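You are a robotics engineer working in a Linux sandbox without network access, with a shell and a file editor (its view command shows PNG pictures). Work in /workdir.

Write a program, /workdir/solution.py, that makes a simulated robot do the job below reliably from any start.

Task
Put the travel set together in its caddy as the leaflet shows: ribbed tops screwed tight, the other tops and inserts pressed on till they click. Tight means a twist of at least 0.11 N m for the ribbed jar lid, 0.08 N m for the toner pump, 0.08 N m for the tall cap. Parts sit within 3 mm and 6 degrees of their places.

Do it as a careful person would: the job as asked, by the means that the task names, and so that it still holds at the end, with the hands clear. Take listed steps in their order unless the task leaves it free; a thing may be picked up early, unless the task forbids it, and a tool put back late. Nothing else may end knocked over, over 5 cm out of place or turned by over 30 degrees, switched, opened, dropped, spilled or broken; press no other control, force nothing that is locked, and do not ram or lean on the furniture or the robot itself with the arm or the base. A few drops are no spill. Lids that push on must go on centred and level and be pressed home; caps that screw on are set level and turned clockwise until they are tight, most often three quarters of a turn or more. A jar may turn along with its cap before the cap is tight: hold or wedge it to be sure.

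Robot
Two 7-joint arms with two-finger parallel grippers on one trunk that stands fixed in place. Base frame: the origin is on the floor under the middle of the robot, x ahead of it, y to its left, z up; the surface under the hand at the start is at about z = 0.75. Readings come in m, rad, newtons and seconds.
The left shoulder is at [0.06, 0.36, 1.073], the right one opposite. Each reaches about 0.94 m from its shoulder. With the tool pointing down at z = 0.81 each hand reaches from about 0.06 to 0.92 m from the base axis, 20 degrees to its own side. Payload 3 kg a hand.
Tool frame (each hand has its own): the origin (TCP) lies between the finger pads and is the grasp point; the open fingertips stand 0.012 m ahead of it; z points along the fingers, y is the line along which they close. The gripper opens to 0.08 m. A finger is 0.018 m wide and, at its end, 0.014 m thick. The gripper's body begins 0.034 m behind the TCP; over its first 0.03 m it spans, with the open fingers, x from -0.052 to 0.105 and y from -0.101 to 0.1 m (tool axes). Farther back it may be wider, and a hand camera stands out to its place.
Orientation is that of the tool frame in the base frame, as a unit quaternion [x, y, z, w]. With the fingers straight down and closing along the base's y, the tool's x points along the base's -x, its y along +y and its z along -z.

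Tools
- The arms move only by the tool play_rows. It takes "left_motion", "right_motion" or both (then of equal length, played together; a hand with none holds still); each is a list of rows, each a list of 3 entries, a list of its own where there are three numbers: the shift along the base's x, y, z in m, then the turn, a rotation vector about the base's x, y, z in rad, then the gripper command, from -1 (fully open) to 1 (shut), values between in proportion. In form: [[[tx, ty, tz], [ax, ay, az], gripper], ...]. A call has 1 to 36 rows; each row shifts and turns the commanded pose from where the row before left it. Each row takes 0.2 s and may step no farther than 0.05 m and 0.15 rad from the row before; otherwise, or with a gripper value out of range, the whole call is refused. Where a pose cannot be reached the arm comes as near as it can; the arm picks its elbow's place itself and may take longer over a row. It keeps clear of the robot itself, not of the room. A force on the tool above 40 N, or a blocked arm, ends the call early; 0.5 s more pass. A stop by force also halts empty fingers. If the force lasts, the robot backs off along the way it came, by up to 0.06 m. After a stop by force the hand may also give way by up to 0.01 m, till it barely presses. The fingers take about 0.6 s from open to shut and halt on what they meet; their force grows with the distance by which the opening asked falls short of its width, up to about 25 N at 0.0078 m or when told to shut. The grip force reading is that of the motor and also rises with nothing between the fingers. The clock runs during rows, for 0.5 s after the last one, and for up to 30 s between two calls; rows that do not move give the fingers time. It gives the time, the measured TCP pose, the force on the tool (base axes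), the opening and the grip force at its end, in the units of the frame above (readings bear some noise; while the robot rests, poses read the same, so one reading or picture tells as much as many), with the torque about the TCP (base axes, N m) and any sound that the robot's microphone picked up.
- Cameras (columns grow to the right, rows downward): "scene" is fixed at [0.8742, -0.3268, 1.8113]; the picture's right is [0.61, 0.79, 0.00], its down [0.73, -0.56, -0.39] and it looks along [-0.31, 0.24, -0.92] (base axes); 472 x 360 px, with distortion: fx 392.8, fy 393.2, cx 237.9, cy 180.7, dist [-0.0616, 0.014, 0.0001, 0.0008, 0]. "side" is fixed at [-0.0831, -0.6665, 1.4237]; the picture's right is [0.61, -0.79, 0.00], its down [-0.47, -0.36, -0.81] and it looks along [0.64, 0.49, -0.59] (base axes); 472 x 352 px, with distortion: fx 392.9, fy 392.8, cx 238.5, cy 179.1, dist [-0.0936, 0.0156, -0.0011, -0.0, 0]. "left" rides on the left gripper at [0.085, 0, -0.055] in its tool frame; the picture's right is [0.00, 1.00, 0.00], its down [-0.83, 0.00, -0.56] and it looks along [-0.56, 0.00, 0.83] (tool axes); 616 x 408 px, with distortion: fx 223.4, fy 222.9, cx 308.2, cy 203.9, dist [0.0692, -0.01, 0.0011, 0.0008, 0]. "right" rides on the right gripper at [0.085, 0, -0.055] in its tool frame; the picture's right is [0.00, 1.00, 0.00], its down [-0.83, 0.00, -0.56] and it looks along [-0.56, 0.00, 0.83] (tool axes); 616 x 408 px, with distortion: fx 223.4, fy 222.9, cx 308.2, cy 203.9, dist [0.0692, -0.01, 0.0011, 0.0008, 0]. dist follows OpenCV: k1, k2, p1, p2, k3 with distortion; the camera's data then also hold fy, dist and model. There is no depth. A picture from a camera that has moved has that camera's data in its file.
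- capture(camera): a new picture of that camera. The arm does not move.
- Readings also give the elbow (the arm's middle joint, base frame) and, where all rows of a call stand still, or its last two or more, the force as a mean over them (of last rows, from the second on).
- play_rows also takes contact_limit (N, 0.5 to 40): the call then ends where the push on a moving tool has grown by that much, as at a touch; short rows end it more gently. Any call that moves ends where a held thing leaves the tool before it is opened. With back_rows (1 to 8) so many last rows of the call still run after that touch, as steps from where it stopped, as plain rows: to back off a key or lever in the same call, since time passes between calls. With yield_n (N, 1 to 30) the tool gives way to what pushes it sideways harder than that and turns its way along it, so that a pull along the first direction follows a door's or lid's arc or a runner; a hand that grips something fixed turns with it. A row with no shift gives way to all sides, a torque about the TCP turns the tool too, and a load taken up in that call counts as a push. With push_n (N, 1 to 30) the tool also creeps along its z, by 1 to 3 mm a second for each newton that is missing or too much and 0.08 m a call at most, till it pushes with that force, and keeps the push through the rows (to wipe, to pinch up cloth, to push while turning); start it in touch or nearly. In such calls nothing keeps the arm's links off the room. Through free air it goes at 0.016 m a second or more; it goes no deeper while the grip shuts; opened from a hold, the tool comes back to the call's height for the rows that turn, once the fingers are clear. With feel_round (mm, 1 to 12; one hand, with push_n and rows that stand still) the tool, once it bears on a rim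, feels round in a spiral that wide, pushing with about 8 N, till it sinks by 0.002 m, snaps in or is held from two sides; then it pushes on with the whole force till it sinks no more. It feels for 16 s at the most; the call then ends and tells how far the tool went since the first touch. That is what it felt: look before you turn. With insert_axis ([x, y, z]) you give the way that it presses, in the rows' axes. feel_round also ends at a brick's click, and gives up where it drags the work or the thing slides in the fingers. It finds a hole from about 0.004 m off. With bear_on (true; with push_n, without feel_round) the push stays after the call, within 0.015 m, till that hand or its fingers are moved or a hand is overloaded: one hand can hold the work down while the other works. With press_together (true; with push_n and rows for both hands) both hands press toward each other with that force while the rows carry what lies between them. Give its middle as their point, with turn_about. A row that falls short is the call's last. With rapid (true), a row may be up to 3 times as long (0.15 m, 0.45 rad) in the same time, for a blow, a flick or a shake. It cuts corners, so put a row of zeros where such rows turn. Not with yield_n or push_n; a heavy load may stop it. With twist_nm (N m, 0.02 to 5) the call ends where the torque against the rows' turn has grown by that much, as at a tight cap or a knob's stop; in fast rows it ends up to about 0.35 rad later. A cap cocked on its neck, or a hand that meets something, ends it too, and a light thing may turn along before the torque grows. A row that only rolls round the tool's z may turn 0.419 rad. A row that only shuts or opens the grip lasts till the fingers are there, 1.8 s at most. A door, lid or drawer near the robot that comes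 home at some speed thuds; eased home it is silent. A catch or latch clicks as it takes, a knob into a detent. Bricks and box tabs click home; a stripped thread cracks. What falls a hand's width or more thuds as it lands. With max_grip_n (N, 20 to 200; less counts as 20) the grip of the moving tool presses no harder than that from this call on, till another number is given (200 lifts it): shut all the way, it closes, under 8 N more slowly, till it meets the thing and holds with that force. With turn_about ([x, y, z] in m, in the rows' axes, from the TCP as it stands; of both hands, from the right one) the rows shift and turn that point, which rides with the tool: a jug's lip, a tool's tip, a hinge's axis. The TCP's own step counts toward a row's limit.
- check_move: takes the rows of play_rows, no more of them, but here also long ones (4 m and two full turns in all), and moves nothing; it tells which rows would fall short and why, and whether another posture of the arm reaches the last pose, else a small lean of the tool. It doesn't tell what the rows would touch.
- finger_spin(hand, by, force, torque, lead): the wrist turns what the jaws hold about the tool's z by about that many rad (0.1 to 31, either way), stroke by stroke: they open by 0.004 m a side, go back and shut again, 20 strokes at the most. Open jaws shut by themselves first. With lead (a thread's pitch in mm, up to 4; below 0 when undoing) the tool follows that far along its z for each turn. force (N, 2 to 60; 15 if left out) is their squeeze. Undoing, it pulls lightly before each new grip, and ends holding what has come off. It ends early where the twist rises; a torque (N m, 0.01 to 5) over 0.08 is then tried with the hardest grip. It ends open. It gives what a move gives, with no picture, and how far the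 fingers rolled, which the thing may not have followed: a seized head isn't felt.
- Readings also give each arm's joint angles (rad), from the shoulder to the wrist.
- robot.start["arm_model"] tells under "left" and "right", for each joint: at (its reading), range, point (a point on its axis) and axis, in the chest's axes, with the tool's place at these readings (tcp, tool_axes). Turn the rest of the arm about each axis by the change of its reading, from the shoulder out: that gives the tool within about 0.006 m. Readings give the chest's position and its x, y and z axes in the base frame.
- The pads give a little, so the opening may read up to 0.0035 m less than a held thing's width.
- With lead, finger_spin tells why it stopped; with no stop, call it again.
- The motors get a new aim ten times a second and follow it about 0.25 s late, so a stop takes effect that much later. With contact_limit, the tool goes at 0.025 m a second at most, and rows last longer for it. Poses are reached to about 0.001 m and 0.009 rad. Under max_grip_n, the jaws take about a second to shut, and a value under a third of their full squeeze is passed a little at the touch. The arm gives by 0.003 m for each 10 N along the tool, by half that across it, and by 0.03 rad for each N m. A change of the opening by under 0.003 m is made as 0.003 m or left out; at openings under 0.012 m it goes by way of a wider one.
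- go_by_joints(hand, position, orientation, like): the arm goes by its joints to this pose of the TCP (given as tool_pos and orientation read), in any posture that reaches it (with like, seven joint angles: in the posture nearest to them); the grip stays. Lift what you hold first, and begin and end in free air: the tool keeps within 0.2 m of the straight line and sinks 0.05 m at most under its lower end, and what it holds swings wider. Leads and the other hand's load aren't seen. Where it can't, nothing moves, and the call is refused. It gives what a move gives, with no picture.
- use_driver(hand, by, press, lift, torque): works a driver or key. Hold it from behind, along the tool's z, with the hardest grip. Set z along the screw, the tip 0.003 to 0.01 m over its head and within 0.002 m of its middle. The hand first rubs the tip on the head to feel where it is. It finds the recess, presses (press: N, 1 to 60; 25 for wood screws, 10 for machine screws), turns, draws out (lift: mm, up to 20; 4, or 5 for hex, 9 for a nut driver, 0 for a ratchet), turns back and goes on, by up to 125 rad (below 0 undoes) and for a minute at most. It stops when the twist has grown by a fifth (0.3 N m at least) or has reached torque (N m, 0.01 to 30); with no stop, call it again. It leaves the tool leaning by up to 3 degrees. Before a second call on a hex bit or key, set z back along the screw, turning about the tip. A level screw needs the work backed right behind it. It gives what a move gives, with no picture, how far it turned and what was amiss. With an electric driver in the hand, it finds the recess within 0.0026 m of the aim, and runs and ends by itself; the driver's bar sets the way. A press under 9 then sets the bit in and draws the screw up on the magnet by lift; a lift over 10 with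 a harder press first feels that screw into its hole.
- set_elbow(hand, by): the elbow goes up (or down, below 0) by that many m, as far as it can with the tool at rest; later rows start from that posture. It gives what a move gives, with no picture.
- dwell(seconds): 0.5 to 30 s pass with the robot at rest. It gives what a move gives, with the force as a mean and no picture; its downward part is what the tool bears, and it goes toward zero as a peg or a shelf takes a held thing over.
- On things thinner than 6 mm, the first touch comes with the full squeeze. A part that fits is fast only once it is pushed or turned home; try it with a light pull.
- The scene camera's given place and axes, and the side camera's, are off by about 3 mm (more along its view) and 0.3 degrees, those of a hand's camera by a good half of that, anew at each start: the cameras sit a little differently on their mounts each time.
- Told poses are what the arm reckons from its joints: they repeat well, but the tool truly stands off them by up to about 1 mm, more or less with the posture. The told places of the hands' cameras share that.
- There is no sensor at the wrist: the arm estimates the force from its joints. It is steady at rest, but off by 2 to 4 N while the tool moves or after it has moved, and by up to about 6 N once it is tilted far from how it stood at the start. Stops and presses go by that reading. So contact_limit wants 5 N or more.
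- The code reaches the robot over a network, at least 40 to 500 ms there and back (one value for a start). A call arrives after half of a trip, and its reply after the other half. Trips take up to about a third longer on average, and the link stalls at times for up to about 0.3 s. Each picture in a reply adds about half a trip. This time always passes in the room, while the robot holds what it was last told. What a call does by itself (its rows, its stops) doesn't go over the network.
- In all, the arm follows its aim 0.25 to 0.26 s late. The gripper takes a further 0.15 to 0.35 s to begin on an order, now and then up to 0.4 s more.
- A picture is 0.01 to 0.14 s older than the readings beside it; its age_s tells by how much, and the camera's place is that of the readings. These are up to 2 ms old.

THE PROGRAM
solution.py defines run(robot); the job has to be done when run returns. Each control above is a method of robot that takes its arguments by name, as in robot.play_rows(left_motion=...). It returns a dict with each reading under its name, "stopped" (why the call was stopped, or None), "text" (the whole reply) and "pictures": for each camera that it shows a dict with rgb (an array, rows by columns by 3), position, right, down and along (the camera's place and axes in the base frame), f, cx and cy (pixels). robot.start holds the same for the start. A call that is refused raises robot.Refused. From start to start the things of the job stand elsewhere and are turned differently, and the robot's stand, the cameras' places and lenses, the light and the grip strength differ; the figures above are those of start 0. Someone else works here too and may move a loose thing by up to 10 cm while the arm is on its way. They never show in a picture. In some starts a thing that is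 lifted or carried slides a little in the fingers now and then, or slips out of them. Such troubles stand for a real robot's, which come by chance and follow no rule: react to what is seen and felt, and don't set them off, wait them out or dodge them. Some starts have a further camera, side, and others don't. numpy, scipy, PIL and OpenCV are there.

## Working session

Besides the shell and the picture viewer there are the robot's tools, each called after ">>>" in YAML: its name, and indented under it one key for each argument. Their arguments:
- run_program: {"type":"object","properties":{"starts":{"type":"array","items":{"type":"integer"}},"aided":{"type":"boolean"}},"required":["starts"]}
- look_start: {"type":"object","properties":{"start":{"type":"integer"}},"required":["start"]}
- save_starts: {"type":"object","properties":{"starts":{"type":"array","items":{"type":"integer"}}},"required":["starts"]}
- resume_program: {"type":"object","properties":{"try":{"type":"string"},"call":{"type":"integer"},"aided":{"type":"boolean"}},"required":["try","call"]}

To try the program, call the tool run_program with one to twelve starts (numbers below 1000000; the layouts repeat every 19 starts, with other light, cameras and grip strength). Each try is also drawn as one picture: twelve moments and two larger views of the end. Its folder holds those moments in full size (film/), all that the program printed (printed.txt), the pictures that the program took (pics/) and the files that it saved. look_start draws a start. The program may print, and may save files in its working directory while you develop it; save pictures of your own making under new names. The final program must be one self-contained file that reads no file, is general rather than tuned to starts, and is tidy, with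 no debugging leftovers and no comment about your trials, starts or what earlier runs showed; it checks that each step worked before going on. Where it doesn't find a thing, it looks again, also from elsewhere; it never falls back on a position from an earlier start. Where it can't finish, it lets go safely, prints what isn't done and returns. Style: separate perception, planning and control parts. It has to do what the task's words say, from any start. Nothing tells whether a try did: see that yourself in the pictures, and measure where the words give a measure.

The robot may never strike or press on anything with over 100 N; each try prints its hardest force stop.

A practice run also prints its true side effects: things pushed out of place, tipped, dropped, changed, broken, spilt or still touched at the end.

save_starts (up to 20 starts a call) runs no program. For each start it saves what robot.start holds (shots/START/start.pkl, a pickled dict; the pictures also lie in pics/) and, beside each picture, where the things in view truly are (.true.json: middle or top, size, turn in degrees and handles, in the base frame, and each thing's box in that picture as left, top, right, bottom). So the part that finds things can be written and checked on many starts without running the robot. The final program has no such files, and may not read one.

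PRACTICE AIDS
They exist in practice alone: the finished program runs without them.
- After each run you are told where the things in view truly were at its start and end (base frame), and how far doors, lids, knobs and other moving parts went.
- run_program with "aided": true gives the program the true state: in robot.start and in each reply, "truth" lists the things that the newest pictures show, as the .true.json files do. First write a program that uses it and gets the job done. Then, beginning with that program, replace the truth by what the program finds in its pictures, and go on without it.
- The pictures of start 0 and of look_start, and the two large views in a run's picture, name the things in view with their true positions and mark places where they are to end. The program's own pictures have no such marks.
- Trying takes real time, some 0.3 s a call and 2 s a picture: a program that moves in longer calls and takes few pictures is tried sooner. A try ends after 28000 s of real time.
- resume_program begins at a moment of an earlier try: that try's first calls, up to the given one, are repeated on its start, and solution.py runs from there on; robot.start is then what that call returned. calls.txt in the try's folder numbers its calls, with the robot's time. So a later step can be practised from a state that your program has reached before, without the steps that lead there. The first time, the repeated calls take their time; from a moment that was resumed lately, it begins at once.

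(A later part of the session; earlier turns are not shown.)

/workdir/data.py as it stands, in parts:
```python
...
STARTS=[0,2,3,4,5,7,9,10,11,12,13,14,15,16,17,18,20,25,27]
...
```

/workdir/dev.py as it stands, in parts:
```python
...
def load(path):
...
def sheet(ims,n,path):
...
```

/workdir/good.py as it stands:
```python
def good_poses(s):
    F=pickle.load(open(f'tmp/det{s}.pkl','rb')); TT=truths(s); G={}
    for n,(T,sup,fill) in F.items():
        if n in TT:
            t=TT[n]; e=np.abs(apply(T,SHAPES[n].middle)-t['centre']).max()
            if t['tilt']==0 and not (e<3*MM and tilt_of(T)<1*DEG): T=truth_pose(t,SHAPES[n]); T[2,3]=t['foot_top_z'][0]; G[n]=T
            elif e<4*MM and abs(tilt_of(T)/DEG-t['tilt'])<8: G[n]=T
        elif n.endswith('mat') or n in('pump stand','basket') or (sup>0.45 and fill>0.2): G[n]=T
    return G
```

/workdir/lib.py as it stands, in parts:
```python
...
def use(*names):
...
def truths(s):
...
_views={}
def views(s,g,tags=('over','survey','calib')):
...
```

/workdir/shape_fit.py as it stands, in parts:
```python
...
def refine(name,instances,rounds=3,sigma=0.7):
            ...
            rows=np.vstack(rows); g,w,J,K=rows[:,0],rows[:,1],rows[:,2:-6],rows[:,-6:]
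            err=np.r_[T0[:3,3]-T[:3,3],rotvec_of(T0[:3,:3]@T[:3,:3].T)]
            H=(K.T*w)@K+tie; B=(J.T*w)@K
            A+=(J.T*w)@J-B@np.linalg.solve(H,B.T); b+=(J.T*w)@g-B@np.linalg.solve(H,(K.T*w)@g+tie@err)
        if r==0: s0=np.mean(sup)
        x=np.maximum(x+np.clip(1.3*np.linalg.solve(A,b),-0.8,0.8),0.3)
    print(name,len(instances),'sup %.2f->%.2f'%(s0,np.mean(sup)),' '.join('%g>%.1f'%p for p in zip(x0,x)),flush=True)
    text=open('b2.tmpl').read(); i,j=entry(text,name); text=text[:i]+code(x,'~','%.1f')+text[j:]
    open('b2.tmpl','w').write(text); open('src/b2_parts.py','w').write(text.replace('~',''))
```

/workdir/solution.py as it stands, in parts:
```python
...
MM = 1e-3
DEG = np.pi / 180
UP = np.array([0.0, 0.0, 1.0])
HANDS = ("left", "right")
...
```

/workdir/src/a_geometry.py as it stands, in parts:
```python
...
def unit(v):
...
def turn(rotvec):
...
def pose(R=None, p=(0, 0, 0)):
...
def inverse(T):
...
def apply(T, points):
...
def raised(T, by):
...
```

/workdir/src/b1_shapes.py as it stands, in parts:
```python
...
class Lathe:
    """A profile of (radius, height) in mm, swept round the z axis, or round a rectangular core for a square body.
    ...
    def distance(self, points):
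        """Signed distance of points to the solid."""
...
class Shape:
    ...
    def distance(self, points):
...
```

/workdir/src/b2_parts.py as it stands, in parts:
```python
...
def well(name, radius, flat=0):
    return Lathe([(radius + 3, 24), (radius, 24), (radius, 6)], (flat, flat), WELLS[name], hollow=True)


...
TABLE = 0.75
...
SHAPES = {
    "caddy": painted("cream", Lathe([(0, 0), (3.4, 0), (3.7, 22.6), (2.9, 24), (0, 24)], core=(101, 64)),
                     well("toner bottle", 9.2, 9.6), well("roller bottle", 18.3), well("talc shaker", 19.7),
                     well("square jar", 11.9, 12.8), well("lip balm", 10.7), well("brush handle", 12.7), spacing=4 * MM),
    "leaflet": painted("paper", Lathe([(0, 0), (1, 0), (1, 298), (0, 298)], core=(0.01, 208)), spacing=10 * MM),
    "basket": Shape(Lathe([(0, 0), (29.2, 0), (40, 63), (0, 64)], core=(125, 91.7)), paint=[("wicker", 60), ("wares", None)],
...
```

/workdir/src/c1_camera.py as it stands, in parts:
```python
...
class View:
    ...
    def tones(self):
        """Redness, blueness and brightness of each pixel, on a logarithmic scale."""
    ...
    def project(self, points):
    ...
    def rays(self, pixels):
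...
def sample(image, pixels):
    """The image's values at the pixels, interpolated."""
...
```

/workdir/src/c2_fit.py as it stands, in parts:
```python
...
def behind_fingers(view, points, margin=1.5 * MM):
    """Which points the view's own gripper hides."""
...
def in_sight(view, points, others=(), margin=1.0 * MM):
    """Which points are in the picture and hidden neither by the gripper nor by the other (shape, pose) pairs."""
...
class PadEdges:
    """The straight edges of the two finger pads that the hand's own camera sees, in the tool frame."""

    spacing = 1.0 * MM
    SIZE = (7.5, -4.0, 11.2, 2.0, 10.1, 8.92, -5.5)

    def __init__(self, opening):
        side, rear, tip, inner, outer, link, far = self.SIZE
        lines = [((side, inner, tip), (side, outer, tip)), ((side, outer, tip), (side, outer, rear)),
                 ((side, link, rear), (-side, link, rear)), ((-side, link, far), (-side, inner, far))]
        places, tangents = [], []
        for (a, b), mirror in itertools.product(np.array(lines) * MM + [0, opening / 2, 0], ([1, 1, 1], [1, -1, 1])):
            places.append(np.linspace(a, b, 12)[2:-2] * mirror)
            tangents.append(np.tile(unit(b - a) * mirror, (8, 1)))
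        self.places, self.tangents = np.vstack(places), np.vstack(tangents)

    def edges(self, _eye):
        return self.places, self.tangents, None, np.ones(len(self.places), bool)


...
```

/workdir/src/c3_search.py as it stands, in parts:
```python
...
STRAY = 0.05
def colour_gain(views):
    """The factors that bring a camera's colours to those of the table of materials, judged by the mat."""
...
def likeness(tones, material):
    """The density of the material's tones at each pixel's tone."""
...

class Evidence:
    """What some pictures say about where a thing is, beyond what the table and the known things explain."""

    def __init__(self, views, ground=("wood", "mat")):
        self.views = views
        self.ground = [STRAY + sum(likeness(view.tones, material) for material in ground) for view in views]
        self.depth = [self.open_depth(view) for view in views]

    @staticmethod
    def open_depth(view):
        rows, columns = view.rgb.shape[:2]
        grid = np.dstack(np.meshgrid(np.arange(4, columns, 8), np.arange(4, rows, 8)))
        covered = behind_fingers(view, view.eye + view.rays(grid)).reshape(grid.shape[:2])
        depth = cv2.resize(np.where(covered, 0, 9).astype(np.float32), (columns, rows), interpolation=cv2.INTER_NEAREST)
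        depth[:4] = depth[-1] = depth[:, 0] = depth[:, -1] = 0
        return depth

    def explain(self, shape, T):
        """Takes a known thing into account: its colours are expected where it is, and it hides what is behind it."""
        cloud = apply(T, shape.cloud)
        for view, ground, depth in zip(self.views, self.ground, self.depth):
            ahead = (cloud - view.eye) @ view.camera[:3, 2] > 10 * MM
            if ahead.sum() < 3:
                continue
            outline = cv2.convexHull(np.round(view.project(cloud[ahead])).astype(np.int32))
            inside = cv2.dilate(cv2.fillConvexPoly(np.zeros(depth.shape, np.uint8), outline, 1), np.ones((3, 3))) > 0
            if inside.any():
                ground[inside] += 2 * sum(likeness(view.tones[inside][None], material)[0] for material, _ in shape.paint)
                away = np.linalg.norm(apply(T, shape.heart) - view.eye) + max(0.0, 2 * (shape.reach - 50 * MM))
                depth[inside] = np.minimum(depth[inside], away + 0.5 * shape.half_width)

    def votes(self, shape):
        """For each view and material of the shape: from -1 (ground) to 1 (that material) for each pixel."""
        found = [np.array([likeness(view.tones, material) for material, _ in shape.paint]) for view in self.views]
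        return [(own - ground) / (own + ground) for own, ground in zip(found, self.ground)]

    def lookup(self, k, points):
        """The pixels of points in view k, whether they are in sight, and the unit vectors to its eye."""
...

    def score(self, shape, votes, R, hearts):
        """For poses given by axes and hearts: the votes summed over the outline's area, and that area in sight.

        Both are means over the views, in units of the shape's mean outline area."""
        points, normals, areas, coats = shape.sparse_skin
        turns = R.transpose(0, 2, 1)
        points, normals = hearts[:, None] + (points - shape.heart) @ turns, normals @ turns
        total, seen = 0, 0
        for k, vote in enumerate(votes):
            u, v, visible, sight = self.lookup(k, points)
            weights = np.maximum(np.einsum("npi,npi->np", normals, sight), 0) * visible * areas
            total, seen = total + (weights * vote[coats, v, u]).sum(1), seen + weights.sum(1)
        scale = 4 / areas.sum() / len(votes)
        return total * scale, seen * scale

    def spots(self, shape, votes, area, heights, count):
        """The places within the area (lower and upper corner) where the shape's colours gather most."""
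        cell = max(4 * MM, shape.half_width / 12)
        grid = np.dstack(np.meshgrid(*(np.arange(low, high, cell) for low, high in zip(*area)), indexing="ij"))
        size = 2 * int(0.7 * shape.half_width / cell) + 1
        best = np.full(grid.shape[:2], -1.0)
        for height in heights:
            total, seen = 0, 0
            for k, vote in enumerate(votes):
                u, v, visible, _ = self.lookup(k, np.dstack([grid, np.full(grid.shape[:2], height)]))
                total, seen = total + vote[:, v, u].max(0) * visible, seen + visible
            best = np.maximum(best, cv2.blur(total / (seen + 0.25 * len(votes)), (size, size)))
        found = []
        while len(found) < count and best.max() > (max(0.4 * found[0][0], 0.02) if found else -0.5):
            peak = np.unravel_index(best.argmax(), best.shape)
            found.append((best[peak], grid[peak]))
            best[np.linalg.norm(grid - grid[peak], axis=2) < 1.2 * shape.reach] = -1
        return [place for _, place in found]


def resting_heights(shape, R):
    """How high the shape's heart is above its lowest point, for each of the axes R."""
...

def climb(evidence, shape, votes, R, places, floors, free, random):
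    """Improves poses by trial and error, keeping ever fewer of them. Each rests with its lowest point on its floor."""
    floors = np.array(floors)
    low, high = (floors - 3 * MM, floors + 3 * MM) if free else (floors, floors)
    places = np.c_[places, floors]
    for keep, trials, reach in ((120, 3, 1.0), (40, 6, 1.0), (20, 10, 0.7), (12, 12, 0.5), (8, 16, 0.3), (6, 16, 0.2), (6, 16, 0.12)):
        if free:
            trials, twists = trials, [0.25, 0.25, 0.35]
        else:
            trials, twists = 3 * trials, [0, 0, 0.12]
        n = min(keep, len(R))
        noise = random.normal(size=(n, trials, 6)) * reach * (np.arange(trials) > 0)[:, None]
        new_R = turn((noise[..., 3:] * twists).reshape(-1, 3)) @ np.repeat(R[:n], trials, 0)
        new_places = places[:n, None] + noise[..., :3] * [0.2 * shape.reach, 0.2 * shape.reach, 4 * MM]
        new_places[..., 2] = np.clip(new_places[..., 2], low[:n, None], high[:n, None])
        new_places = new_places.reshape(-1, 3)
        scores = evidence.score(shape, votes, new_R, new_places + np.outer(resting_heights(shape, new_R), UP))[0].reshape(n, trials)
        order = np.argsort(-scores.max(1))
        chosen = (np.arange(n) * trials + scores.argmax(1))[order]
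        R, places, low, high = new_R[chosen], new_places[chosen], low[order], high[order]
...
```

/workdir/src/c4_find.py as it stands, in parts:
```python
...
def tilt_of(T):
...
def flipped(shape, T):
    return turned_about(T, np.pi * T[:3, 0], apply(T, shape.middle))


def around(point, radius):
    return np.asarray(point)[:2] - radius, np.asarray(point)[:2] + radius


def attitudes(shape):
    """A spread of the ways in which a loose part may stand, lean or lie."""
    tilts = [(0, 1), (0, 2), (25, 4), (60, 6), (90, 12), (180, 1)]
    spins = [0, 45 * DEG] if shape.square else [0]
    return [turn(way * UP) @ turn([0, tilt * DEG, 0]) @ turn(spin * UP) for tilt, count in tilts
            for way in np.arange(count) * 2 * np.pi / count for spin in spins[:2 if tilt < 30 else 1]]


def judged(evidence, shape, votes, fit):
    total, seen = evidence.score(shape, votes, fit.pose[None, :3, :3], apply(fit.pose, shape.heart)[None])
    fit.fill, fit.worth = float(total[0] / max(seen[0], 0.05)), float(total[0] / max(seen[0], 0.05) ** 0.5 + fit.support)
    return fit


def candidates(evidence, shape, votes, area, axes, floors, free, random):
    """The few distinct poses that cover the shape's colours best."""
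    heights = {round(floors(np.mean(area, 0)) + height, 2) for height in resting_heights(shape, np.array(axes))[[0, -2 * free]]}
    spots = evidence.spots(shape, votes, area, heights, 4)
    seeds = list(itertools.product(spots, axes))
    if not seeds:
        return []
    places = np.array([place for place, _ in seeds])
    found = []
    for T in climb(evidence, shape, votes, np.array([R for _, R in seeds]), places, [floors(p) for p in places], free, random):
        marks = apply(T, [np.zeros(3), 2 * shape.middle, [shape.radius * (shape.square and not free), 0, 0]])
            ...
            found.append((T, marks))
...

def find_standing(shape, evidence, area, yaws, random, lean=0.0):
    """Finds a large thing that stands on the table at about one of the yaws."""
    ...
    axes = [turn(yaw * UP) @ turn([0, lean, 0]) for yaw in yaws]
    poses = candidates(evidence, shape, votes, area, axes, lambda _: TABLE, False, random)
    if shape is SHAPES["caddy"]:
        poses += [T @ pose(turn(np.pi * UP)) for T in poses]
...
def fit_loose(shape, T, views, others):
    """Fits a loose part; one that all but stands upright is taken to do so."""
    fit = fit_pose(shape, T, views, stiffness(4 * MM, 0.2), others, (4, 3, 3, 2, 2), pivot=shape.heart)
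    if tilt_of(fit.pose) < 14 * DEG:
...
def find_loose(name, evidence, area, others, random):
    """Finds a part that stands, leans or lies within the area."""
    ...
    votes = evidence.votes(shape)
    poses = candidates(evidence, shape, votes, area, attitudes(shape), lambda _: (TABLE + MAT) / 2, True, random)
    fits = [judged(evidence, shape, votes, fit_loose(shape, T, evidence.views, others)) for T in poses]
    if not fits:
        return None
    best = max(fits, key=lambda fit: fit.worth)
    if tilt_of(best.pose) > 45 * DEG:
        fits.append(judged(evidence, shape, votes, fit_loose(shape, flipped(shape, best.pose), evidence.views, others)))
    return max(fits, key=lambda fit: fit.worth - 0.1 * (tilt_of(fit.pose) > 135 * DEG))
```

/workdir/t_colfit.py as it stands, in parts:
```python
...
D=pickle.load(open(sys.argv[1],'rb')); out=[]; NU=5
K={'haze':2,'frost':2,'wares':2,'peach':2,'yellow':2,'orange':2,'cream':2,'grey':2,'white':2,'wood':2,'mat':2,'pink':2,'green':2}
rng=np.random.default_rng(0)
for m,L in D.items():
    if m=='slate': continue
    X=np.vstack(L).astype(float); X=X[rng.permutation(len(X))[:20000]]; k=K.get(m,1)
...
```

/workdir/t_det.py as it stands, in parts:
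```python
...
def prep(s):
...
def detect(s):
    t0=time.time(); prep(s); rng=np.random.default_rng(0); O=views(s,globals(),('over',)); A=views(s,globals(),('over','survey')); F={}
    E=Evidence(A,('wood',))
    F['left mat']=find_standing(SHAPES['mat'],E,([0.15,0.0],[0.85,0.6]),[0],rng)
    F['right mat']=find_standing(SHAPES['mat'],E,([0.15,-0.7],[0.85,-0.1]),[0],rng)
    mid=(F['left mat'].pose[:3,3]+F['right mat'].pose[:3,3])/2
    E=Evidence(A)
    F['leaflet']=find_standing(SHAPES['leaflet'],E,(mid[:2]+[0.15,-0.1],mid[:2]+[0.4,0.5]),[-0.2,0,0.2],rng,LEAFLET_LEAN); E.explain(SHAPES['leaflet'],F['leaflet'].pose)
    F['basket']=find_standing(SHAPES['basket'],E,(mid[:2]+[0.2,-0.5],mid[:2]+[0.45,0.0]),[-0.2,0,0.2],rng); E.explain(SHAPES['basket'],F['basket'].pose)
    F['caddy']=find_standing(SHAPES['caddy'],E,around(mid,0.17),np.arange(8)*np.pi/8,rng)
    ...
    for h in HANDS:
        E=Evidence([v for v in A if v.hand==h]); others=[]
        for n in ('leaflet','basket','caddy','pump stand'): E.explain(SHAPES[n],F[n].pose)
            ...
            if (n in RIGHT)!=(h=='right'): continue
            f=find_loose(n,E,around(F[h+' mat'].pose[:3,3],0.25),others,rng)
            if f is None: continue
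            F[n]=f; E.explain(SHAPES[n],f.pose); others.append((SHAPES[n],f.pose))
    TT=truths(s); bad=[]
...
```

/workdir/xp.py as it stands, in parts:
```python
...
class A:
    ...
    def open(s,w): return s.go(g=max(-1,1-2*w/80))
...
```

```bash
cd /workdir && sed -i 's/SIZE = (7.5, -4.0, 11.2, 2.0, 10.1, 8.92, -5.5)/SIZE = (7.5, -4.7, 10.5, 2.0, 10.1, 8.92, -6.2)/' src/c2_fit.py && python - <<'E'
s=open('b2.tmpl').read()
s=s.replace('Lathe([(radius + 3, 24), (radius, 24), (radius, 6)]','Lathe([(radius + 3, 22.4), (radius, 22.4), (radius, 6)]')
import re
i=s.index('Lathe([(0, 0), (~3.4'); j=s.index('core=(101, ~64)')
s=s[:i]+'Lathe([(0, 0), (~3.4, 0), (~3.5, ~22.4), (0, 22.4)], '+s[j:]
open('b2.tmpl','w').write(s); open('src/b2_parts.py','w').write(s.replace('~',''))
E
cat > t_col1.py <<'E'
from lib import *
use('a_','b1','b2','b3','b4','c1','c2','c3','c4'); exec(open('good.py').read())
from collections import defaultdict
D=defaultdict(list)
for s in STARTS:
    V=views(s,globals(),('over','survey')); G=good_poses(s); F=pickle.load(open(f'tmp/det{s}.pkl','rb'))
    for h in HANDS:
        W=[v for v in V if v.hand==h]; g=colour_gain(W)
        for v in W: v.gain=g
    sh=lambda n: SHAPES['mat' if n.endswith('mat') else n]
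    oth=[(n,sh(n),T) for n,T in G.items() if not n.endswith('mat')]
    for v in V:
        f=v.tones
        for n,T in G.items():
            if n=='pump stand': continue
            S=sh(n); X=apply(T,S.points); N=S.normals@T[:3,:3].T; cs=(N*unit(v.eye-X)).sum(1)
            ok=(cs>0.4)&(np.random.rand(len(cs))<cs*S.areas/S.areas.max()*(0.15 if n=='caddy' else 1))
            if not ok.any(): continue
            ok[ok]=in_sight(v,X[ok],[(a,U) for m,a,U in oth if m!=n],-1*MM if S.reach>0.1 else 1*MM) if 0 else in_sight(v,X[ok],[(a,U) for m,a,U in oth if m!=n])
            for k,(m,_) in enumerate(S.paint): D[m].append(sample(f,v.project(X[ok&(S.coats==k)])))
        c=G['caddy'][:3,3]; X=np.c_[c[0]+np.random.uniform(-0.17,0.17,300),c[1]+np.random.uniform(-0.5,0.48,300),np.full(300,TABLE+1*MM)]
        ok=in_sight(v,X,[(a,U) for m,a,U in oth])
        for n in ('left mat','right mat'): ok&=sh(n).distance(apply(inverse(G[n]),X))>4*MM
        t=sample(f,v.project(X[ok])); D['wood'].append(t[t[:,1]<-0.3])
        m=G['left mat'][:3,3]; X=np.c_[m[0]-np.random.uniform(0.26,0.4,60),m[1]+np.random.uniform(-0.5,0.3,60),np.full(60,TABLE)]
        D['floor'].append(sample(f,v.project(X[in_sight(v,X)])))
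    import lib; lib._views.clear()
pickle.dump(dict(D),open('tmp/col1.pkl','wb'))
E
python t_col1.py && sed -i "s/K={'haze':2,/K={'paper':2,'haze':2,/" t_colfit.py && python t_colfit.py tmp/col1.pkl && python t_colplot.py tmp/col1.pkl
python - <<'E'
s=open('/workdir/src/c3_search.py').read()
s=s.replace('ground=("wood", "mat")','ground=("wood", "mat", "floor")')
s=s.replace('''    def score(self, shape, votes, R, hearts):''','''    def score(self, shape, votes, R, hearts, swell=1.0):''')
s=s.replace("hearts[:, None] + (points - shape.heart) @ turns, normals @ turns","hearts[:, None] + swell * (points - shape.heart) @ turns, normals @ turns")
s=s.replace("scale = 4 / areas.sum() / len(votes)","scale = 4 * swell ** 2 / areas.sum() / len(votes)")
s=s.replace('''            best = np.maximum(best, cv2.blur(total / (seen + 0.25 * len(votes)), (size, size)))
''','''            mean = total / (seen + 0.25 * len(votes))
            best = np.maximum(best, cv2.blur(mean, (size, size)) - np.maximum(cv2.blur(mean, (3 * size, 3 * size)) + 0.2, 0))
''')
s=s.replace("best.max() > (max(0.4 * found[0][0], 0.02) if found else -0.5)","best.max() > (max(found[0][0] - 0.6, -0.3) if found else -0.7)")
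open('/workdir/src/c3_search.py','w').write(s)
s=open('/workdir/src/c4_find.py').read()
i=s.index('def judged'); j=s.index('def candidates')
s=s[:i]+'''def judged(evidence, shape, votes, fit):
    """Adds how well the colours fill the fit's outline and stop there, and what the fit is worth in all."""
    R, heart = fit.pose[None, :3, :3], apply(fit.pose, shape.heart)[None]
    (total,), (seen,) = evidence.score(shape, votes, R, heart)
    (wide_total,), (wide_seen,) = evidence.score(shape, votes, R, heart, 1.5)
    beyond = (wide_total - total) / max(wide_seen - seen, 0.1)
    fit.fill = float(total / max(seen, 0.1) - max(beyond + 0.2, 0))
    fit.worth = (fit.fill * min(seen, 1.3) ** 0.5 + 1.5 * fit.support)
    return fit


'''+s[j:]
s=s.replace("key=lambda fit: fit.worth - 0.1 * (tilt_of(fit.pose) > 135 * DEG))","key=lambda fit: fit.worth - 0.2 * (tilt_of(fit.pose) > 135 * DEG))")
s=s.replace("    best = max(fits, key=lambda fit: fit.worth)\n","    best = max(fits, key=lambda fit: fit.worth)\n")
open('/workdir/src/c4_find.py','w').write(s)
E
sed -i "s/Evidence(A,('wood',))/Evidence(A,('wood','floor'))/" t_det.py
cat > det_all.sh <<'E'
(python t_det.py 0 2 3 4 5 7 9 10 11 12 > tmp/o1 2>&1 &  python t_det.py 13 14 15 16 17 18 20 25 27 > tmp/o2 2>&1; wait); cat tmp/o1 tmp/o2 | cut -c1-420
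E
bash det_all.sh
```

```text
0 8+6s brush handle e=[-1.  1. -9.] tilt 179/0 sup 0.83 fill 0.92 | roller ball e=[ -78. -290.   -6.] tilt 111/0 sup 0.25 fill 0.53 | wide cover? sup 0.57 fill 0.30 
2 8+5s cream refill e=[282. 296.  -4.] tilt 65/0 sup 0.18 fill 0.59 | brush handle e=[  1.  -1. -10.] tilt 180/0 sup 0.84 fill 0.93 
3 8+5s pump stand? sup 0.00 fill 0.00 | square jar e=[ 276. -178.   13.] tilt 54/0 sup 0.00 fill 0.00 | jar lid e=[ 354. -156.   10.] tilt 90/0 sup 0.00 fill -0.00 | cream refill e=[335.  59.  -4.] tilt 55/0 sup 0.23 fill 0.04 | lip balm e=[326.  42.  -8.] tilt 70/0 sup 0.51 fill 0.02 | toner pump e=[  90. -176.   -0.] tilt 104/90 sup 0.35 fill 0.36 | balm cap e=[ 341. -314.    1.] tilt 104/0 sup 0.45 fill 0.00 | pum
4 7+5s left mat? sup 0.41 fill 0.68 
5 7+5s toner pump e=[ 63. 171.  -4.] tilt 91/90 sup 0.20 fill 0.16 | brush handle e=[-0.  0. -8.] tilt 180/0 sup 0.67 fill 0.93 
7 8+5s left mat? sup 0.45 fill 0.66 | leaflet? sup 0.42 fill 0.48 | pump stand? sup 0.34 fill 0.00 | toner pump e=[  85. -457.   10.] tilt 60/88 sup 0.17 fill 0.39 | brush handle e=[ 0. -1. -9.] tilt 179/0 sup 0.80 fill 0.90 
9 8+5s left mat? sup 0.42 fill 0.69 | brush handle e=[ 0.  1. -9.] tilt 179/0 sup 0.84 fill 0.91 
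10 7+5s brush handle e=[-1.  1. -9.] tilt 179/0 sup 0.75 fill 0.86 
11 8+5s left mat? sup 0.42 fill 0.66 | pump stand? sup 0.25 fill 0.00 | square jar e=[3. 3. 1.] tilt 10/13 sup 0.49 fill 0.80 | toner pump e=[102. 141.   7.] tilt 106/90 sup 0.21 fill 0.38 | brush handle e=[ 4. -5. -5.] tilt 130/51 sup 0.79 fill 0.90 
12 5+4s leaflet? sup 0.28 fill 0.54 | toner pump e=[ 56. -33.  -3.] tilt 86/90 sup 0.29 fill 0.43 | brush handle e=[-1.  1. -9.] tilt 179/0 sup 0.73 fill 0.89 
13 8+6s pump stand? sup 0.17 fill 0.00 | jar lid e=[564. 115.  12.] tilt 76/0 sup 0.81 fill 0.34 | cream refill e=[211. 278. -13.] tilt 92/0 sup 0.27 fill 0.15 | lip balm e=[573.   4.  -5.] tilt 56/0 sup 0.54 fill -0.17 | balm cap e=[ 469. -332.    4.] tilt 29/0 sup 0.39 fill 0.00 | pump button e=[375.  65.  -3.] tilt 19/0 sup 0.63 fill 0.62 | narrow cover e=[448. -18.   3.] tilt 38/0 sup 0.66 fill 0.79 
14 8+5s  
15 7+5s square jar e=[-0.  2. -7.] tilt 178/0 sup 0.60 fill 0.82 | cream refill e=[ 1. -2.  2.] tilt 7/0 sup 0.53 fill 0.49 | brush handle e=[ 1.  0. -9.] tilt 180/0 sup 0.79 fill 0.93 
16 8+5s ball holder e=[ 85. 261.   6.] tilt 0/0 sup 0.37 fill 0.64 | narrow cover e=[169. 142.   4.] tilt 35/0 sup 0.27 fill 0.22 
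17 8+5s toner pump e=[205. 185.  -2.] tilt 80/89 sup 0.20 fill 0.16 | brush handle e=[ 1.  1. -9.] tilt 180/0 sup 0.75 fill 0.94 
18 8+5s right mat? sup 0.45 fill 0.84 | toner pump e=[113. 178.  -7.] tilt 83/90 sup 0.22 fill 0.33 | brush handle e=[-0.  1. -9.] tilt 179/0 sup 0.77 fill 0.94 
20 8+5s brush handle e=[-2.  2. -8.] tilt 179/0 sup 0.76 fill 0.93 
25 7+5s right mat? sup 0.42 fill 0.90 
27 8+5s toner pump e=[-33.  -3.  15.] tilt 129/88 sup 0.31 fill 0.49 | brush handle e=[ 1.  1. -8.] tilt 180/0 sup 0.78 fill 0.82 
```

```bash
cd /workdir && cat src/b4_colours.py | grep -E "floor|white|paper|mat|wood|haze|frost|grey" && cat > t.py <<'E'
exec(open('t_det.py').read().split('def detect')[0])
ims=[]
for s,n,g in ((3,'mat',('wood','floor')),(5,'toner pump',('wood','mat','floor')),(18,'toner pump',('wood','mat','floor'))):
    prep(s); A=[v for v in views(s,globals(),('over','survey')) if v.hand=='left']; E=Evidence(A,g); vt=E.votes(SHAPES[n])
    for k in (0,2): 
        ims+= [A[k].rgb[::1,::1], np.dstack([((vt[k][0]+1)*127).astype(np.uint8)]*3)]
sheet([cv2.resize(i,None,fx=0.75,fy=0.75,interpolation=cv2.INTER_AREA) for i in ims],4,'tmp/a.png')
E
python t.py
```

```text
# The look of each material as one or two clouds of tones (redness, blueness, brightness), all in hundredths:
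    "floor": [(6, -31, 432, 3, 9, 41, -67, 51, -72)],
    "frost": [(2, -12, 492, 5, 6, 13, -89, -41, 41), (-6, -5, 496, 2, 2, 13, -18, 16, 0)],
    "grey": [(19, -33, 402, 7, 15, 28, -90, -50, 50), (-3, -3, 442, 3, 3, 40, -46, 36, -10)],
    "haze": [(7, -18, 472, 6, 8, 17, -92, -56, 52), (-8, -3, 463, 3, 3, 12, -60, 18, -11)],
    "mat": [(4, -13, 445, 8, 14, 38, -80, -38, 40), (-13, 3, 465, 2, 2, 17, -13, -6, 11)],
    "paper": [(11, -25, 465, 10, 8, 22, -11, 4, -11), (4, -12, 511, 2, 2, 17, -36, -22, 39)],
    "white": [(2, -11, 454, 5, 5, 21, -77, 21, -27), (1, -9, 511, 2, 2, 28, -30, 13, 13)],
    "wood": [(37, -91, 409, 3, 14, 31, -65, -8, 12), (37, -91, 448, 3, 13, 16, -57, -26, 18)],
```

View /workdir/tmp/a.png

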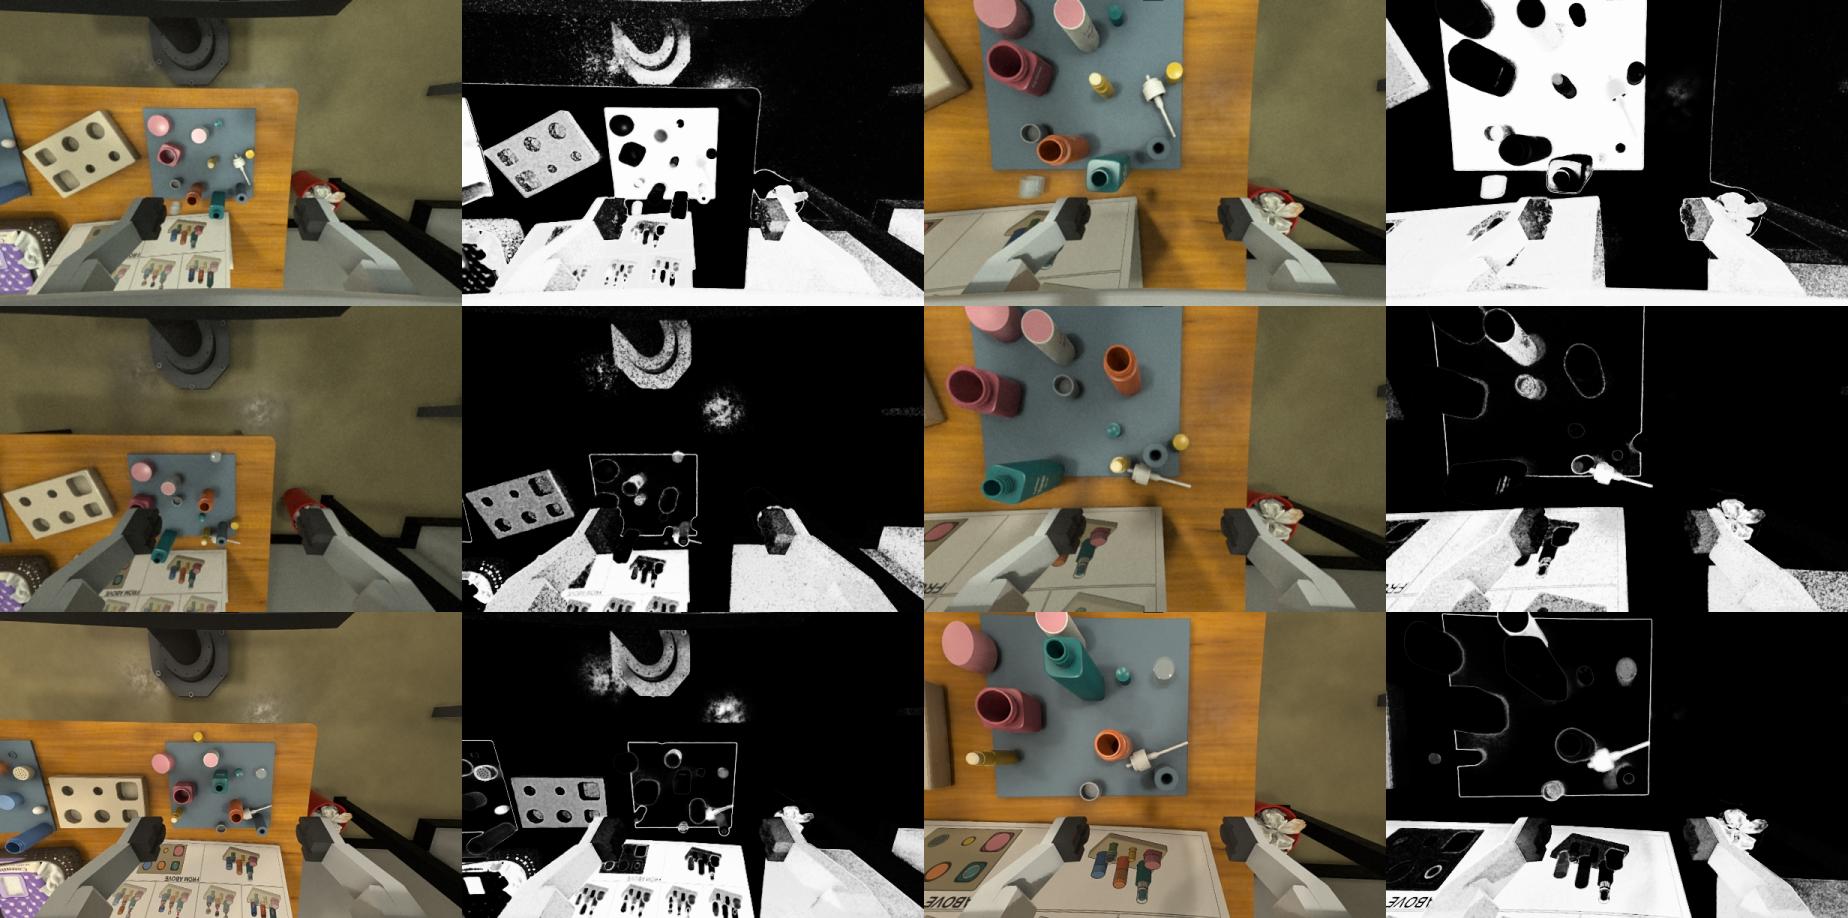

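```bash
cd /workdir && python - <<'E'
s=open('t_col1.py').read()
s=s.replace("            if not ok.any(): continue\n","            if n.endswith('mat'): ok&=(N[:,2]>0.9)&(np.abs(S.points[:,:2])<[0.113,0.128]).all(1)\n            if not ok.any(): continue\n")
open('t_col1.py','w').write(s)
s=open('t_colfit.py').read().replace("'mat':2,","").replace("'wood':2,","")
open('t_colfit.py','w').write(s)
s=open('good.py').read().replace("elif n.endswith('mat') or n in('pump stand','basket') or (sup>0.45 and fill>0.2): G[n]=T","elif (n in('pump stand','basket') and sup>0.3) or (n.endswith('mat') and sup>0.3) or (sup>0.45 and fill>0.2): G[n]=T")
open('good.py','w').write(s)
s=open('t_col1.py').read().replace("G=good_poses(s);","G=good_poses(s)\n    if s in SKIP: continue\n   ").replace("D=defaultdict(list)","D=defaultdict(list); SKIP=list(map(int,sys.argv[1:]))")
open('t_col1.py','w').write(s)

s=open('/workdir/src/c3_search.py').read()
s=s.replace('''        self.depth = [self.open_depth(view) for view in views]
''','''        self.depth = [self.open_depth(view) for view in views]
        self.unclaimed = [np.ones_like(ground) for ground in self.ground]
''')
s=s.replace('''its colours are expected where it is, and it hides what is behind it."""''','''it claims the pixels that look like it and hides what is behind it."""''')
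s=s.replace("for view, ground, depth in zip(self.views, self.ground, self.depth):","for view, ground, depth, unclaimed in zip(self.views, self.ground, self.depth, self.unclaimed):")
s=s.replace('''                ground[inside] += 2 * sum(likeness(view.tones[inside][None], material)[0] for material, _ in shape.paint)
''','''                own = sum(likeness(view.tones[inside][None], material)[0] for material, _ in shape.paint)
                unclaimed[inside] *= 3 * own < ground[inside]
''')
s=s.replace('''        return [(own - ground) / (own + ground) for own, ground in zip(found, self.ground)]''','''        return [np.minimum((own - ground) / (own + ground), unclaimed)
                for own, ground, unclaimed in zip(found, self.ground, self.unclaimed)]''')
s=s.replace('''        """The places within the area (lower and upper corner) where the shape's colours gather most."""
        cell = max(4 * MM, shape.half_width / 12)
        grid = np.dstack(np.meshgrid(*(np.arange(low, high, cell) for low, high in zip(*area)), indexing="ij"))
''','''        """The places within the area (a convex polygon) where the shape's colours gather most."""
        cell = max(4 * MM, shape.half_width / 12)
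        grid, within = raster(area, cell, 2 * shape.half_width)
''')
s=s.replace('''        found = []
        while len(found)''','''        found, best = [], np.where(within, best, -1)
        while len(found)''')
s=s.replace("< 1.2 * shape.reach] = -1","< 1.5 * shape.half_width] = -1")
s=s.replace('''class Evidence:''','''def raster(area, cell, border=0.0):
    """A grid of places that covers a convex polygon and a border round it, and which of them lie in the polygon."""
    low, high = area.min(0) - border, area.max(0) + border
    grid = np.dstack(np.meshgrid(*map(np.arange, low, high, [cell, cell]), indexing="ij"))
    corners = np.round((area - low) / cell).astype(np.int32)[:, ::-1]
    return grid, cv2.fillConvexPoly(np.zeros(grid.shape[:2], np.uint8), corners, 1) > 0


def around(point, reach, table=None):
    """A rectangle round a point, as far as it is on the table."""
    area = np.asarray(point)[:2] + np.array([[-1, -1], [1, -1], [1, 1], [-1, 1]]) * reach
    if table is not None:
        size, common = cv2.intersectConvexConvex(area.astype(np.float32), table.astype(np.float32))
        return common[:, 0].astype(float) if size > 0 else area
    return area


class Evidence:''')
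s=s.replace('''    def spots(self''','''    def table_top(self):
        """The outline of the wooden table top, as far as the pictures show it."""
        grid, _ = raster(around([0.55, 0], np.array([0.6, 0.9])), 6 * MM)
        total = 0
        for k, view in enumerate(self.views):
            u, v, visible, _ = self.lookup(k, np.dstack([grid, np.full(grid.shape[:2], TABLE)]))
            total = total + visible * np.where(2 * likeness(view.tones[v, u], "wood") > self.ground[k][v, u], 1, -0.3)
        wood = cv2.morphologyEx((total > 0).astype(np.uint8), cv2.MORPH_OPEN, np.ones((5, 5)))
        return cv2.convexHull(grid[wood > 0].astype(np.float32))[:, 0]

    def spots(self''')
open('/workdir/src/c3_search.py','w').write(s)
s=open('/workdir/src/c4_find.py').read()
i=s.index('def around'); j=s.index('def attitudes'); s=s[:i]+s[j:]
s=s.replace("np.pi * T[:3, 0], apply(T, shape.middle))","np.pi * T[:3, 0], apply(T, shape.heart))")
s=s.replace("(90, 12), (180, 1)]","(90, 12), (180, shape.height < 3 * shape.half_width)]")
s=s.replace("[[0, -2 * free]]","[[0, -2 * free]]")
s=s.replace('''    fit.worth = (fit.fill * min(seen, 1.3) ** 0.5 + 1.5 * fit.support)
''','''    sunk = max(TABLE - 2 * MM - apply(fit.pose, shape.cloud)[:, 2].min(), 0)
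    fit.worth = fit.fill * min(seen, 1.3) ** 0.5 + 1.5 * fit.support - sunk / (10 * MM)
''')
open('/workdir/src/c4_find.py','w').write(s)
s=open('t_det.py').read()
s=s.replace("([0.15,0.0],[0.85,0.6])","around([0.5,0.3],np.array([0.35,0.3]))").replace("([0.15,-0.7],[0.85,-0.1])","around([0.5,-0.4],np.array([0.35,0.3]))")
s=s.replace("(mid[:2]+[0.15,-0.1],mid[:2]+[0.4,0.5])","around(mid[:2]+[0.275,0.2],np.array([0.125,0.3]))").replace("(mid[:2]+[0.2,-0.5],mid[:2]+[0.45,0.0])","around(mid[:2]+[0.325,-0.25],np.array([0.125,0.25]))")
s=s.replace("    E=Evidence(A)\n","    E=Evidence(A); table=E.table_top()\n").replace("around(F[h+' mat'].pose[:3,3],0.25)","around(F[h+' mat'].pose[:3,3],0.25,table)")
open('t_det.py','w').write(s)
E
python t_col1.py 3 13 && python t_colfit.py tmp/col1.pkl && bash det_all.sh
```

```text
0 6+6s roller ball e=[ -78. -290.   -7.] tilt 121/0 sup 0.26 fill 0.42 
2 7+5s  
3 7+5s  
4 7+6s square jar e=[-2. -1.  0.] tilt 7/15 sup 0.40 fill 0.86 
5 6+5s pump stand? sup 0.36 fill 0.00 | toner pump e=[ 43. 162.   4.] tilt 65/90 sup 0.19 fill 0.28 
7 6+5s toner pump e=[-42.   5.   1.] tilt 92/88 sup 0.39 fill 0.44 
9 7+5s  
10 6+5s  
11 6+5s left mat? sup 0.34 fill 0.57 | square jar e=[ 3.  2. -1.] tilt 105/13 sup 0.42 fill 0.83 
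12 4+4s toner pump e=[ 79. 178.   4.] tilt 83/90 sup 0.18 fill 0.33 
13 7+5s  
14 7+5s ball holder e=[-184.  279.    3.] tilt 0/19 sup 0.36 fill 0.52 | narrow cover e=[335. 105.   3.] tilt 121/0 sup 0.13 fill 0.27 | roller ball e=[-110. -243.    8.] tilt 28/0 sup 0.31 fill 0.27 
15 5+4s square jar e=[-0.  1. -8.] tilt 180/0 sup 0.67 fill 0.83 | pump button e=[0. 0. 1.] tilt 5/0 sup 0.76 fill 0.82 
16 6+6s toner pump e=[1. 1. 0.] tilt 97/89 sup 0.52 fill 0.76 | ball holder e=[ 84. 261.  11.] tilt 0/0 sup 0.52 fill 0.94 | narrow cover e=[ -85. -254.    1.] tilt 122/0 sup 0.41 fill 0.21 
17 6+5s roller ball e=[  12. -104.   -0.] tilt 77/0 sup 0.28 fill 0.38 
18 6+5s  
20 6+6s  
25 6+5s  
27 7+5s square jar e=[1. 0. 0.] tilt 15/0 sup 0.43 fill 0.85 | ball holder e=[-142.  313.    7.] tilt 113/0 sup 0.37 fill 0.70 | narrow cover e=[222.  99.   9.] tilt 17/89 sup 0.25 fill 0.23 
```

```bash
cd /workdir && python - <<'E'
s=open('/workdir/src/c3_search.py').read()
s=s.replace('''    def __init__(self, views, ground=("wood", "mat", "floor")):''','''    def __init__(self, views, table, ground=("wood", "mat")):''')
s=s.replace('''        self.depth = [self.open_depth(view) for view in views]
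        self.unclaimed = [np.ones_like(ground) for ground in self.ground]
''','''        self.depth = [view_depth(view) for view in views]
        top = np.c_[table, np.full(len(table), TABLE)]
        rim = np.linspace(top, np.roll(top, 1, 0), 30).reshape(-1, 3)
        self.unclaimed = [looks_onto(view, table).astype(np.float32) for view in views]
''').replace('''        top = np.c_[table, np.full(len(table), TABLE)]
        rim = np.linspace(top, np.roll(top, 1, 0), 30).reshape(-1, 3)
''','')
i=s.index('    @staticmethod\n    def open_depth'); j=s.index('    def explain'); s=s[:i]+s[j:]
i=s.index('    def table_top'); j=s.index('    def spots'); s=s[:i]+s[j:]
s=s.replace('''class Evidence:''','''def by_rays(view, test):
    """A test of the camera's rays, made on a coarse grid and spread over the whole picture."""
    rows, columns = view.rgb.shape[:2]
    grid = np.dstack(np.meshgrid(np.arange(4, columns, 8), np.arange(4, rows, 8)))
    passed = test(view.rays(grid)).reshape(grid.shape[:2]).astype(np.float32)
    return cv2.resize(passed, (columns, rows), interpolation=cv2.INTER_NEAREST)


def view_depth(view):
    """How far each pixel sees: not at all on the gripper and at the picture's border, else far."""
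    depth = 9 * by_rays(view, lambda rays: ~behind_fingers(view, view.eye + rays))
    depth[:4] = depth[-1] = depth[:, 0] = depth[:, -1] = 0
    return depth


def looks_onto(view, table):
    """1 for the pixels whose rays meet the table top, else 0."""
    sides = np.roll(table, -1, 0) - table

    def test(rays):
        offsets = (view.eye + rays * (TABLE - view.eye[2]) / np.minimum(rays[:, 2:], -1e-3))[:, None, :2] - table
        turns = sides[:, 0] * offsets[..., 1] - sides[:, 1] * offsets[..., 0]
        return (turns > 0).all(1) | (turns < 0).all(1)
    return by_rays(view, test)


def find_table(views):
    """The outline of the wooden table top, as far as the pictures show it."""
    grid, _ = raster(around([0.55, 0], np.array([0.6, 0.9])), 6 * MM)
    places, total = np.dstack([grid, np.full(grid.shape[:2], TABLE)]), 0
    for view in views:
        seen = in_sight(view, places.reshape(-1, 3)).reshape(grid.shape[:2])
        total = total + seen * np.where(likeness(sample(view.tones, view.project(places)), "wood") > 10 * STRAY, 1, -0.3)
    wood = cv2.morphologyEx((total > 0).astype(np.uint8), cv2.MORPH_OPEN, np.ones((5, 5)))
    return cv2.approxPolyDP(cv2.convexHull(grid[wood > 0].astype(np.float32)), 4 * MM, True)[:, 0].astype(float)


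class Evidence:''')
open('/workdir/src/c3_search.py','w').write(s)
s=open('/workdir/src/c4_find.py').read()
i=s.index('def attitudes'); j=s.index('def judged')
s=s[:i]+'''def attitudes(shape):
    """A spread of the ways in which a loose part may lean, lie or stand on its head."""
    slender = shape.height > 4 * shape.half_width
    tilts = [(15, 4), (60, 6), (90, 20 if slender else 10), (180, shape.height < 3 * shape.half_width)]
    spins = [0, 45 * DEG] if shape.square else [0]
    return [turn(way * UP) @ turn([0, tilt * DEG, 0]) @ turn(spin * UP) for tilt, count in tilts
            for way in np.arange(count) * 2 * np.pi / max(count, 1) for spin in spins[:2 if tilt < 30 else 1]]


'''+s[j:]
i=s.index('def candidates'); j=s.index('def find_standing')
s=s[:i]+'''def candidates(evidence, shape, votes, spots, axes, tumbling, random):
    """The few distinct poses near the spots that cover the shape's colours best."""
    places, axes = map(np.array, zip(*itertools.product(spots, axes)))
    found = []
    for T in climb(evidence, shape, votes, axes, places, tumbling, random):
        marks = apply(T, [np.zeros(3), 2 * shape.middle, [shape.radius * shape.square, 0, 0]])
        if all(np.abs(marks - other).max() > 0.25 * shape.half_width for _, other in found):
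            found.append((T, marks))
    return [T for T, _ in found[:4]]


'''+s[j:]
s=s.replace('''    poses = candidates(evidence, shape, votes, area, axes, lambda _: TABLE, False, random)
''','''    spots = evidence.spots(shape, votes, area, [TABLE + shape.heart[2] * np.cos(lean)], 3)
    poses = [raised(T, TABLE - T[2, 3]) for T in candidates(evidence, shape, votes, spots, axes, False, random)]
''')
s=s.replace('''    poses = candidates(evidence, shape, votes, area, attitudes(shape), lambda _: (TABLE + MAT) / 2, True, random)
''','''    spots = evidence.spots(shape, votes, area, [TABLE + shape.heart[2], TABLE + shape.half_width], 6)
    spins = [turn(spin * DEG * UP) for spin in ([0, 30, 60] if shape.square else [0])]
    poses = candidates(evidence, shape, votes, spots, spins, False, random)
    poses += candidates(evidence, shape, votes, spots, attitudes(shape), True, random)
''').replace('''    if not fits:
        return None
''','')
s=s.replace("(4, 3, 3, 2, 2), pivot","(5, 4, 3, 3, 2, 2), pivot")
open('/workdir/src/c4_find.py','w').write(s)
s=open('/workdir/src/c3_search.py').read()
i=s.index('def climb')
s=s[:i]+'''def climb(evidence, shape, votes, R, places, tumbling, random):
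    """Improves poses by trial and error, keeping ever fewer of them. Each rests on the table or a mat."""
    places = np.c_[places, np.full(len(places), (TABLE + MAT) / 2)]
    twists = [0.25, 0.25, 0.35] if tumbling else [0, 0, 0.15]
    for keep, trials, reach in ((160, 3, 1.0), (40, 8, 1.0), (20, 12, 0.7), (12, 16, 0.5), (8, 20, 0.3), (6, 20, 0.2), (6, 20, 0.1)):
        n = min(keep, len(R))
        noise = random.normal(size=(n, trials, 6)) * reach * (np.arange(trials) > 0)[:, None]
        R = turn((noise[..., 3:] * twists).reshape(-1, 3)) @ np.repeat(R[:n], trials, 0)
        places = (places[:n, None] + noise[..., :3] * [0.3 * shape.half_width, 0.3 * shape.half_width, 4 * MM]).reshape(-1, 3)
        places[:, 2] = np.clip(places[:, 2], TABLE, MAT)
        scores = evidence.score(shape, votes, R, places + np.outer(resting_heights(shape, R), UP))[0].reshape(n, trials)
        chosen = (np.arange(n) * trials + scores.argmax(1))[np.argsort(-scores.max(1))]
        R, places = R[chosen], places[chosen]
    hearts = places + np.outer(resting_heights(shape, R), UP)
    return [pose(axes, heart - axes @ shape.heart) for axes, heart in zip(R, hearts)]
'''
s=s.replace("while len(found) < count and best.max() > (max(found[0][0] - 0.6, -0.3) if found else -0.7):","while not found or (len(found) < count and best.max() > max(found[0][0] - 0.7, -0.4)):")
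s=s.replace("found, best = [], np.where(within, best, -1)","found, best = [], np.where(within, best, -2)").replace("< 1.5 * shape.half_width] = -1","< 1.5 * shape.half_width] = -2")
open('/workdir/src/c3_search.py','w').write(s)
s=open('t_det.py').read()
s=s.replace("E=Evidence(A,('wood','floor'))","table=find_table(A); E=Evidence(A,table,('wood',))").replace("E=Evidence(A); table=E.table_top()","E=Evidence(A,table)").replace("Evidence([v for v in A if v.hand==h])","Evidence([v for v in A if v.hand==h],table)")
s=s.replace("            if f is None: continue\n","""            t=truths(s).get(n)
            if t and np.abs(apply(f.pose,SHAPES[n].middle)-t['centre']).max()>0.01:
                g=find_loose(n,E,around(t['centre'],0.008),others,rng); print('   true',s,n,'sup %.2f fill %.2f worth %.2f vs %.2f'%(g.support,g.fill,g.worth,f.worth),(apply(g.pose,SHAPES[n].middle)-t['centre'])*1000)
""")
open('t_det.py','w').write(s)
s=open('t_colfit.py').read().replace("if m=='slate'","if m in('slate','floor')"); open('t_colfit.py','w').write(s)
E
python t_colfit.py tmp/col1.pkl; bash det_all.sh
```

```text
0 6+11s basket? sup 0.44 fill 0.83 
   true 2 narrow cover sup 0.60 fill 0.88 worth 1.66 vs 0.79 [-0.24  1.16  0.35]
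2 6+12s left mat? sup 0.22 fill 0.53 | basket? sup 0.45 fill 0.67 | pump stand? sup 0.25 fill 0.00 | narrow cover e=[227. -51.   2.] tilt 27/0 sup 0.27 fill 0.42 
   true 3 narrow cover sup 0.74 fill 0.88 worth 1.88 vs 0.89 [-0.13 -0.39 -0.31]
3 6+12s narrow cover e=[36. 47.  4.] tilt 0/90 sup 0.29 fill 0.57 
4 6+11s  
5 5+10s toner pump e=[-4. -6.  0.] tilt 90/90 sup 0.55 fill 0.66 
7 6+11s  
9 6+12s  
10 6+12s leaflet? sup 0.33 fill 0.85 
11 6+10s left mat? sup 0.25 fill 0.53 | pump stand? sup 0.27 fill 0.00 | brush handle e=[ 4. -5. -5.] tilt 130/51 sup 0.79 fill 0.89 
12 4+8s  
13 6+12s right mat? sup 0.37 fill 0.74 | leaflet? sup 0.37 fill 0.78 
14 6+10s  
15 5+9s  
16 6+13s balm cap e=[-0.  1.  7.] tilt 0/89 sup 0.44 fill 0.49 
   true 17 toner pump sup 0.78 fill 0.80 worth 1.88 vs 0.78 [-0.9   1.13  0.62]
17 6+12s basket? sup 0.44 fill 0.90 | toner pump e=[ 275. -258.    1.] tilt 100/89 sup 0.14 fill 0.64 
   true 18 toner pump sup 0.82 fill 0.95 worth 1.94 vs 1.22 [-0.51  0.4  -0.01]
18 6+12s basket? sup 0.40 fill 0.86 | toner pump e=[21. -5. -3.] tilt 83/90 sup 0.44 fill 0.84 
20 6+11s  
25 6+11s basket? sup 0.36 fill 0.80 
27 6+11s  
```

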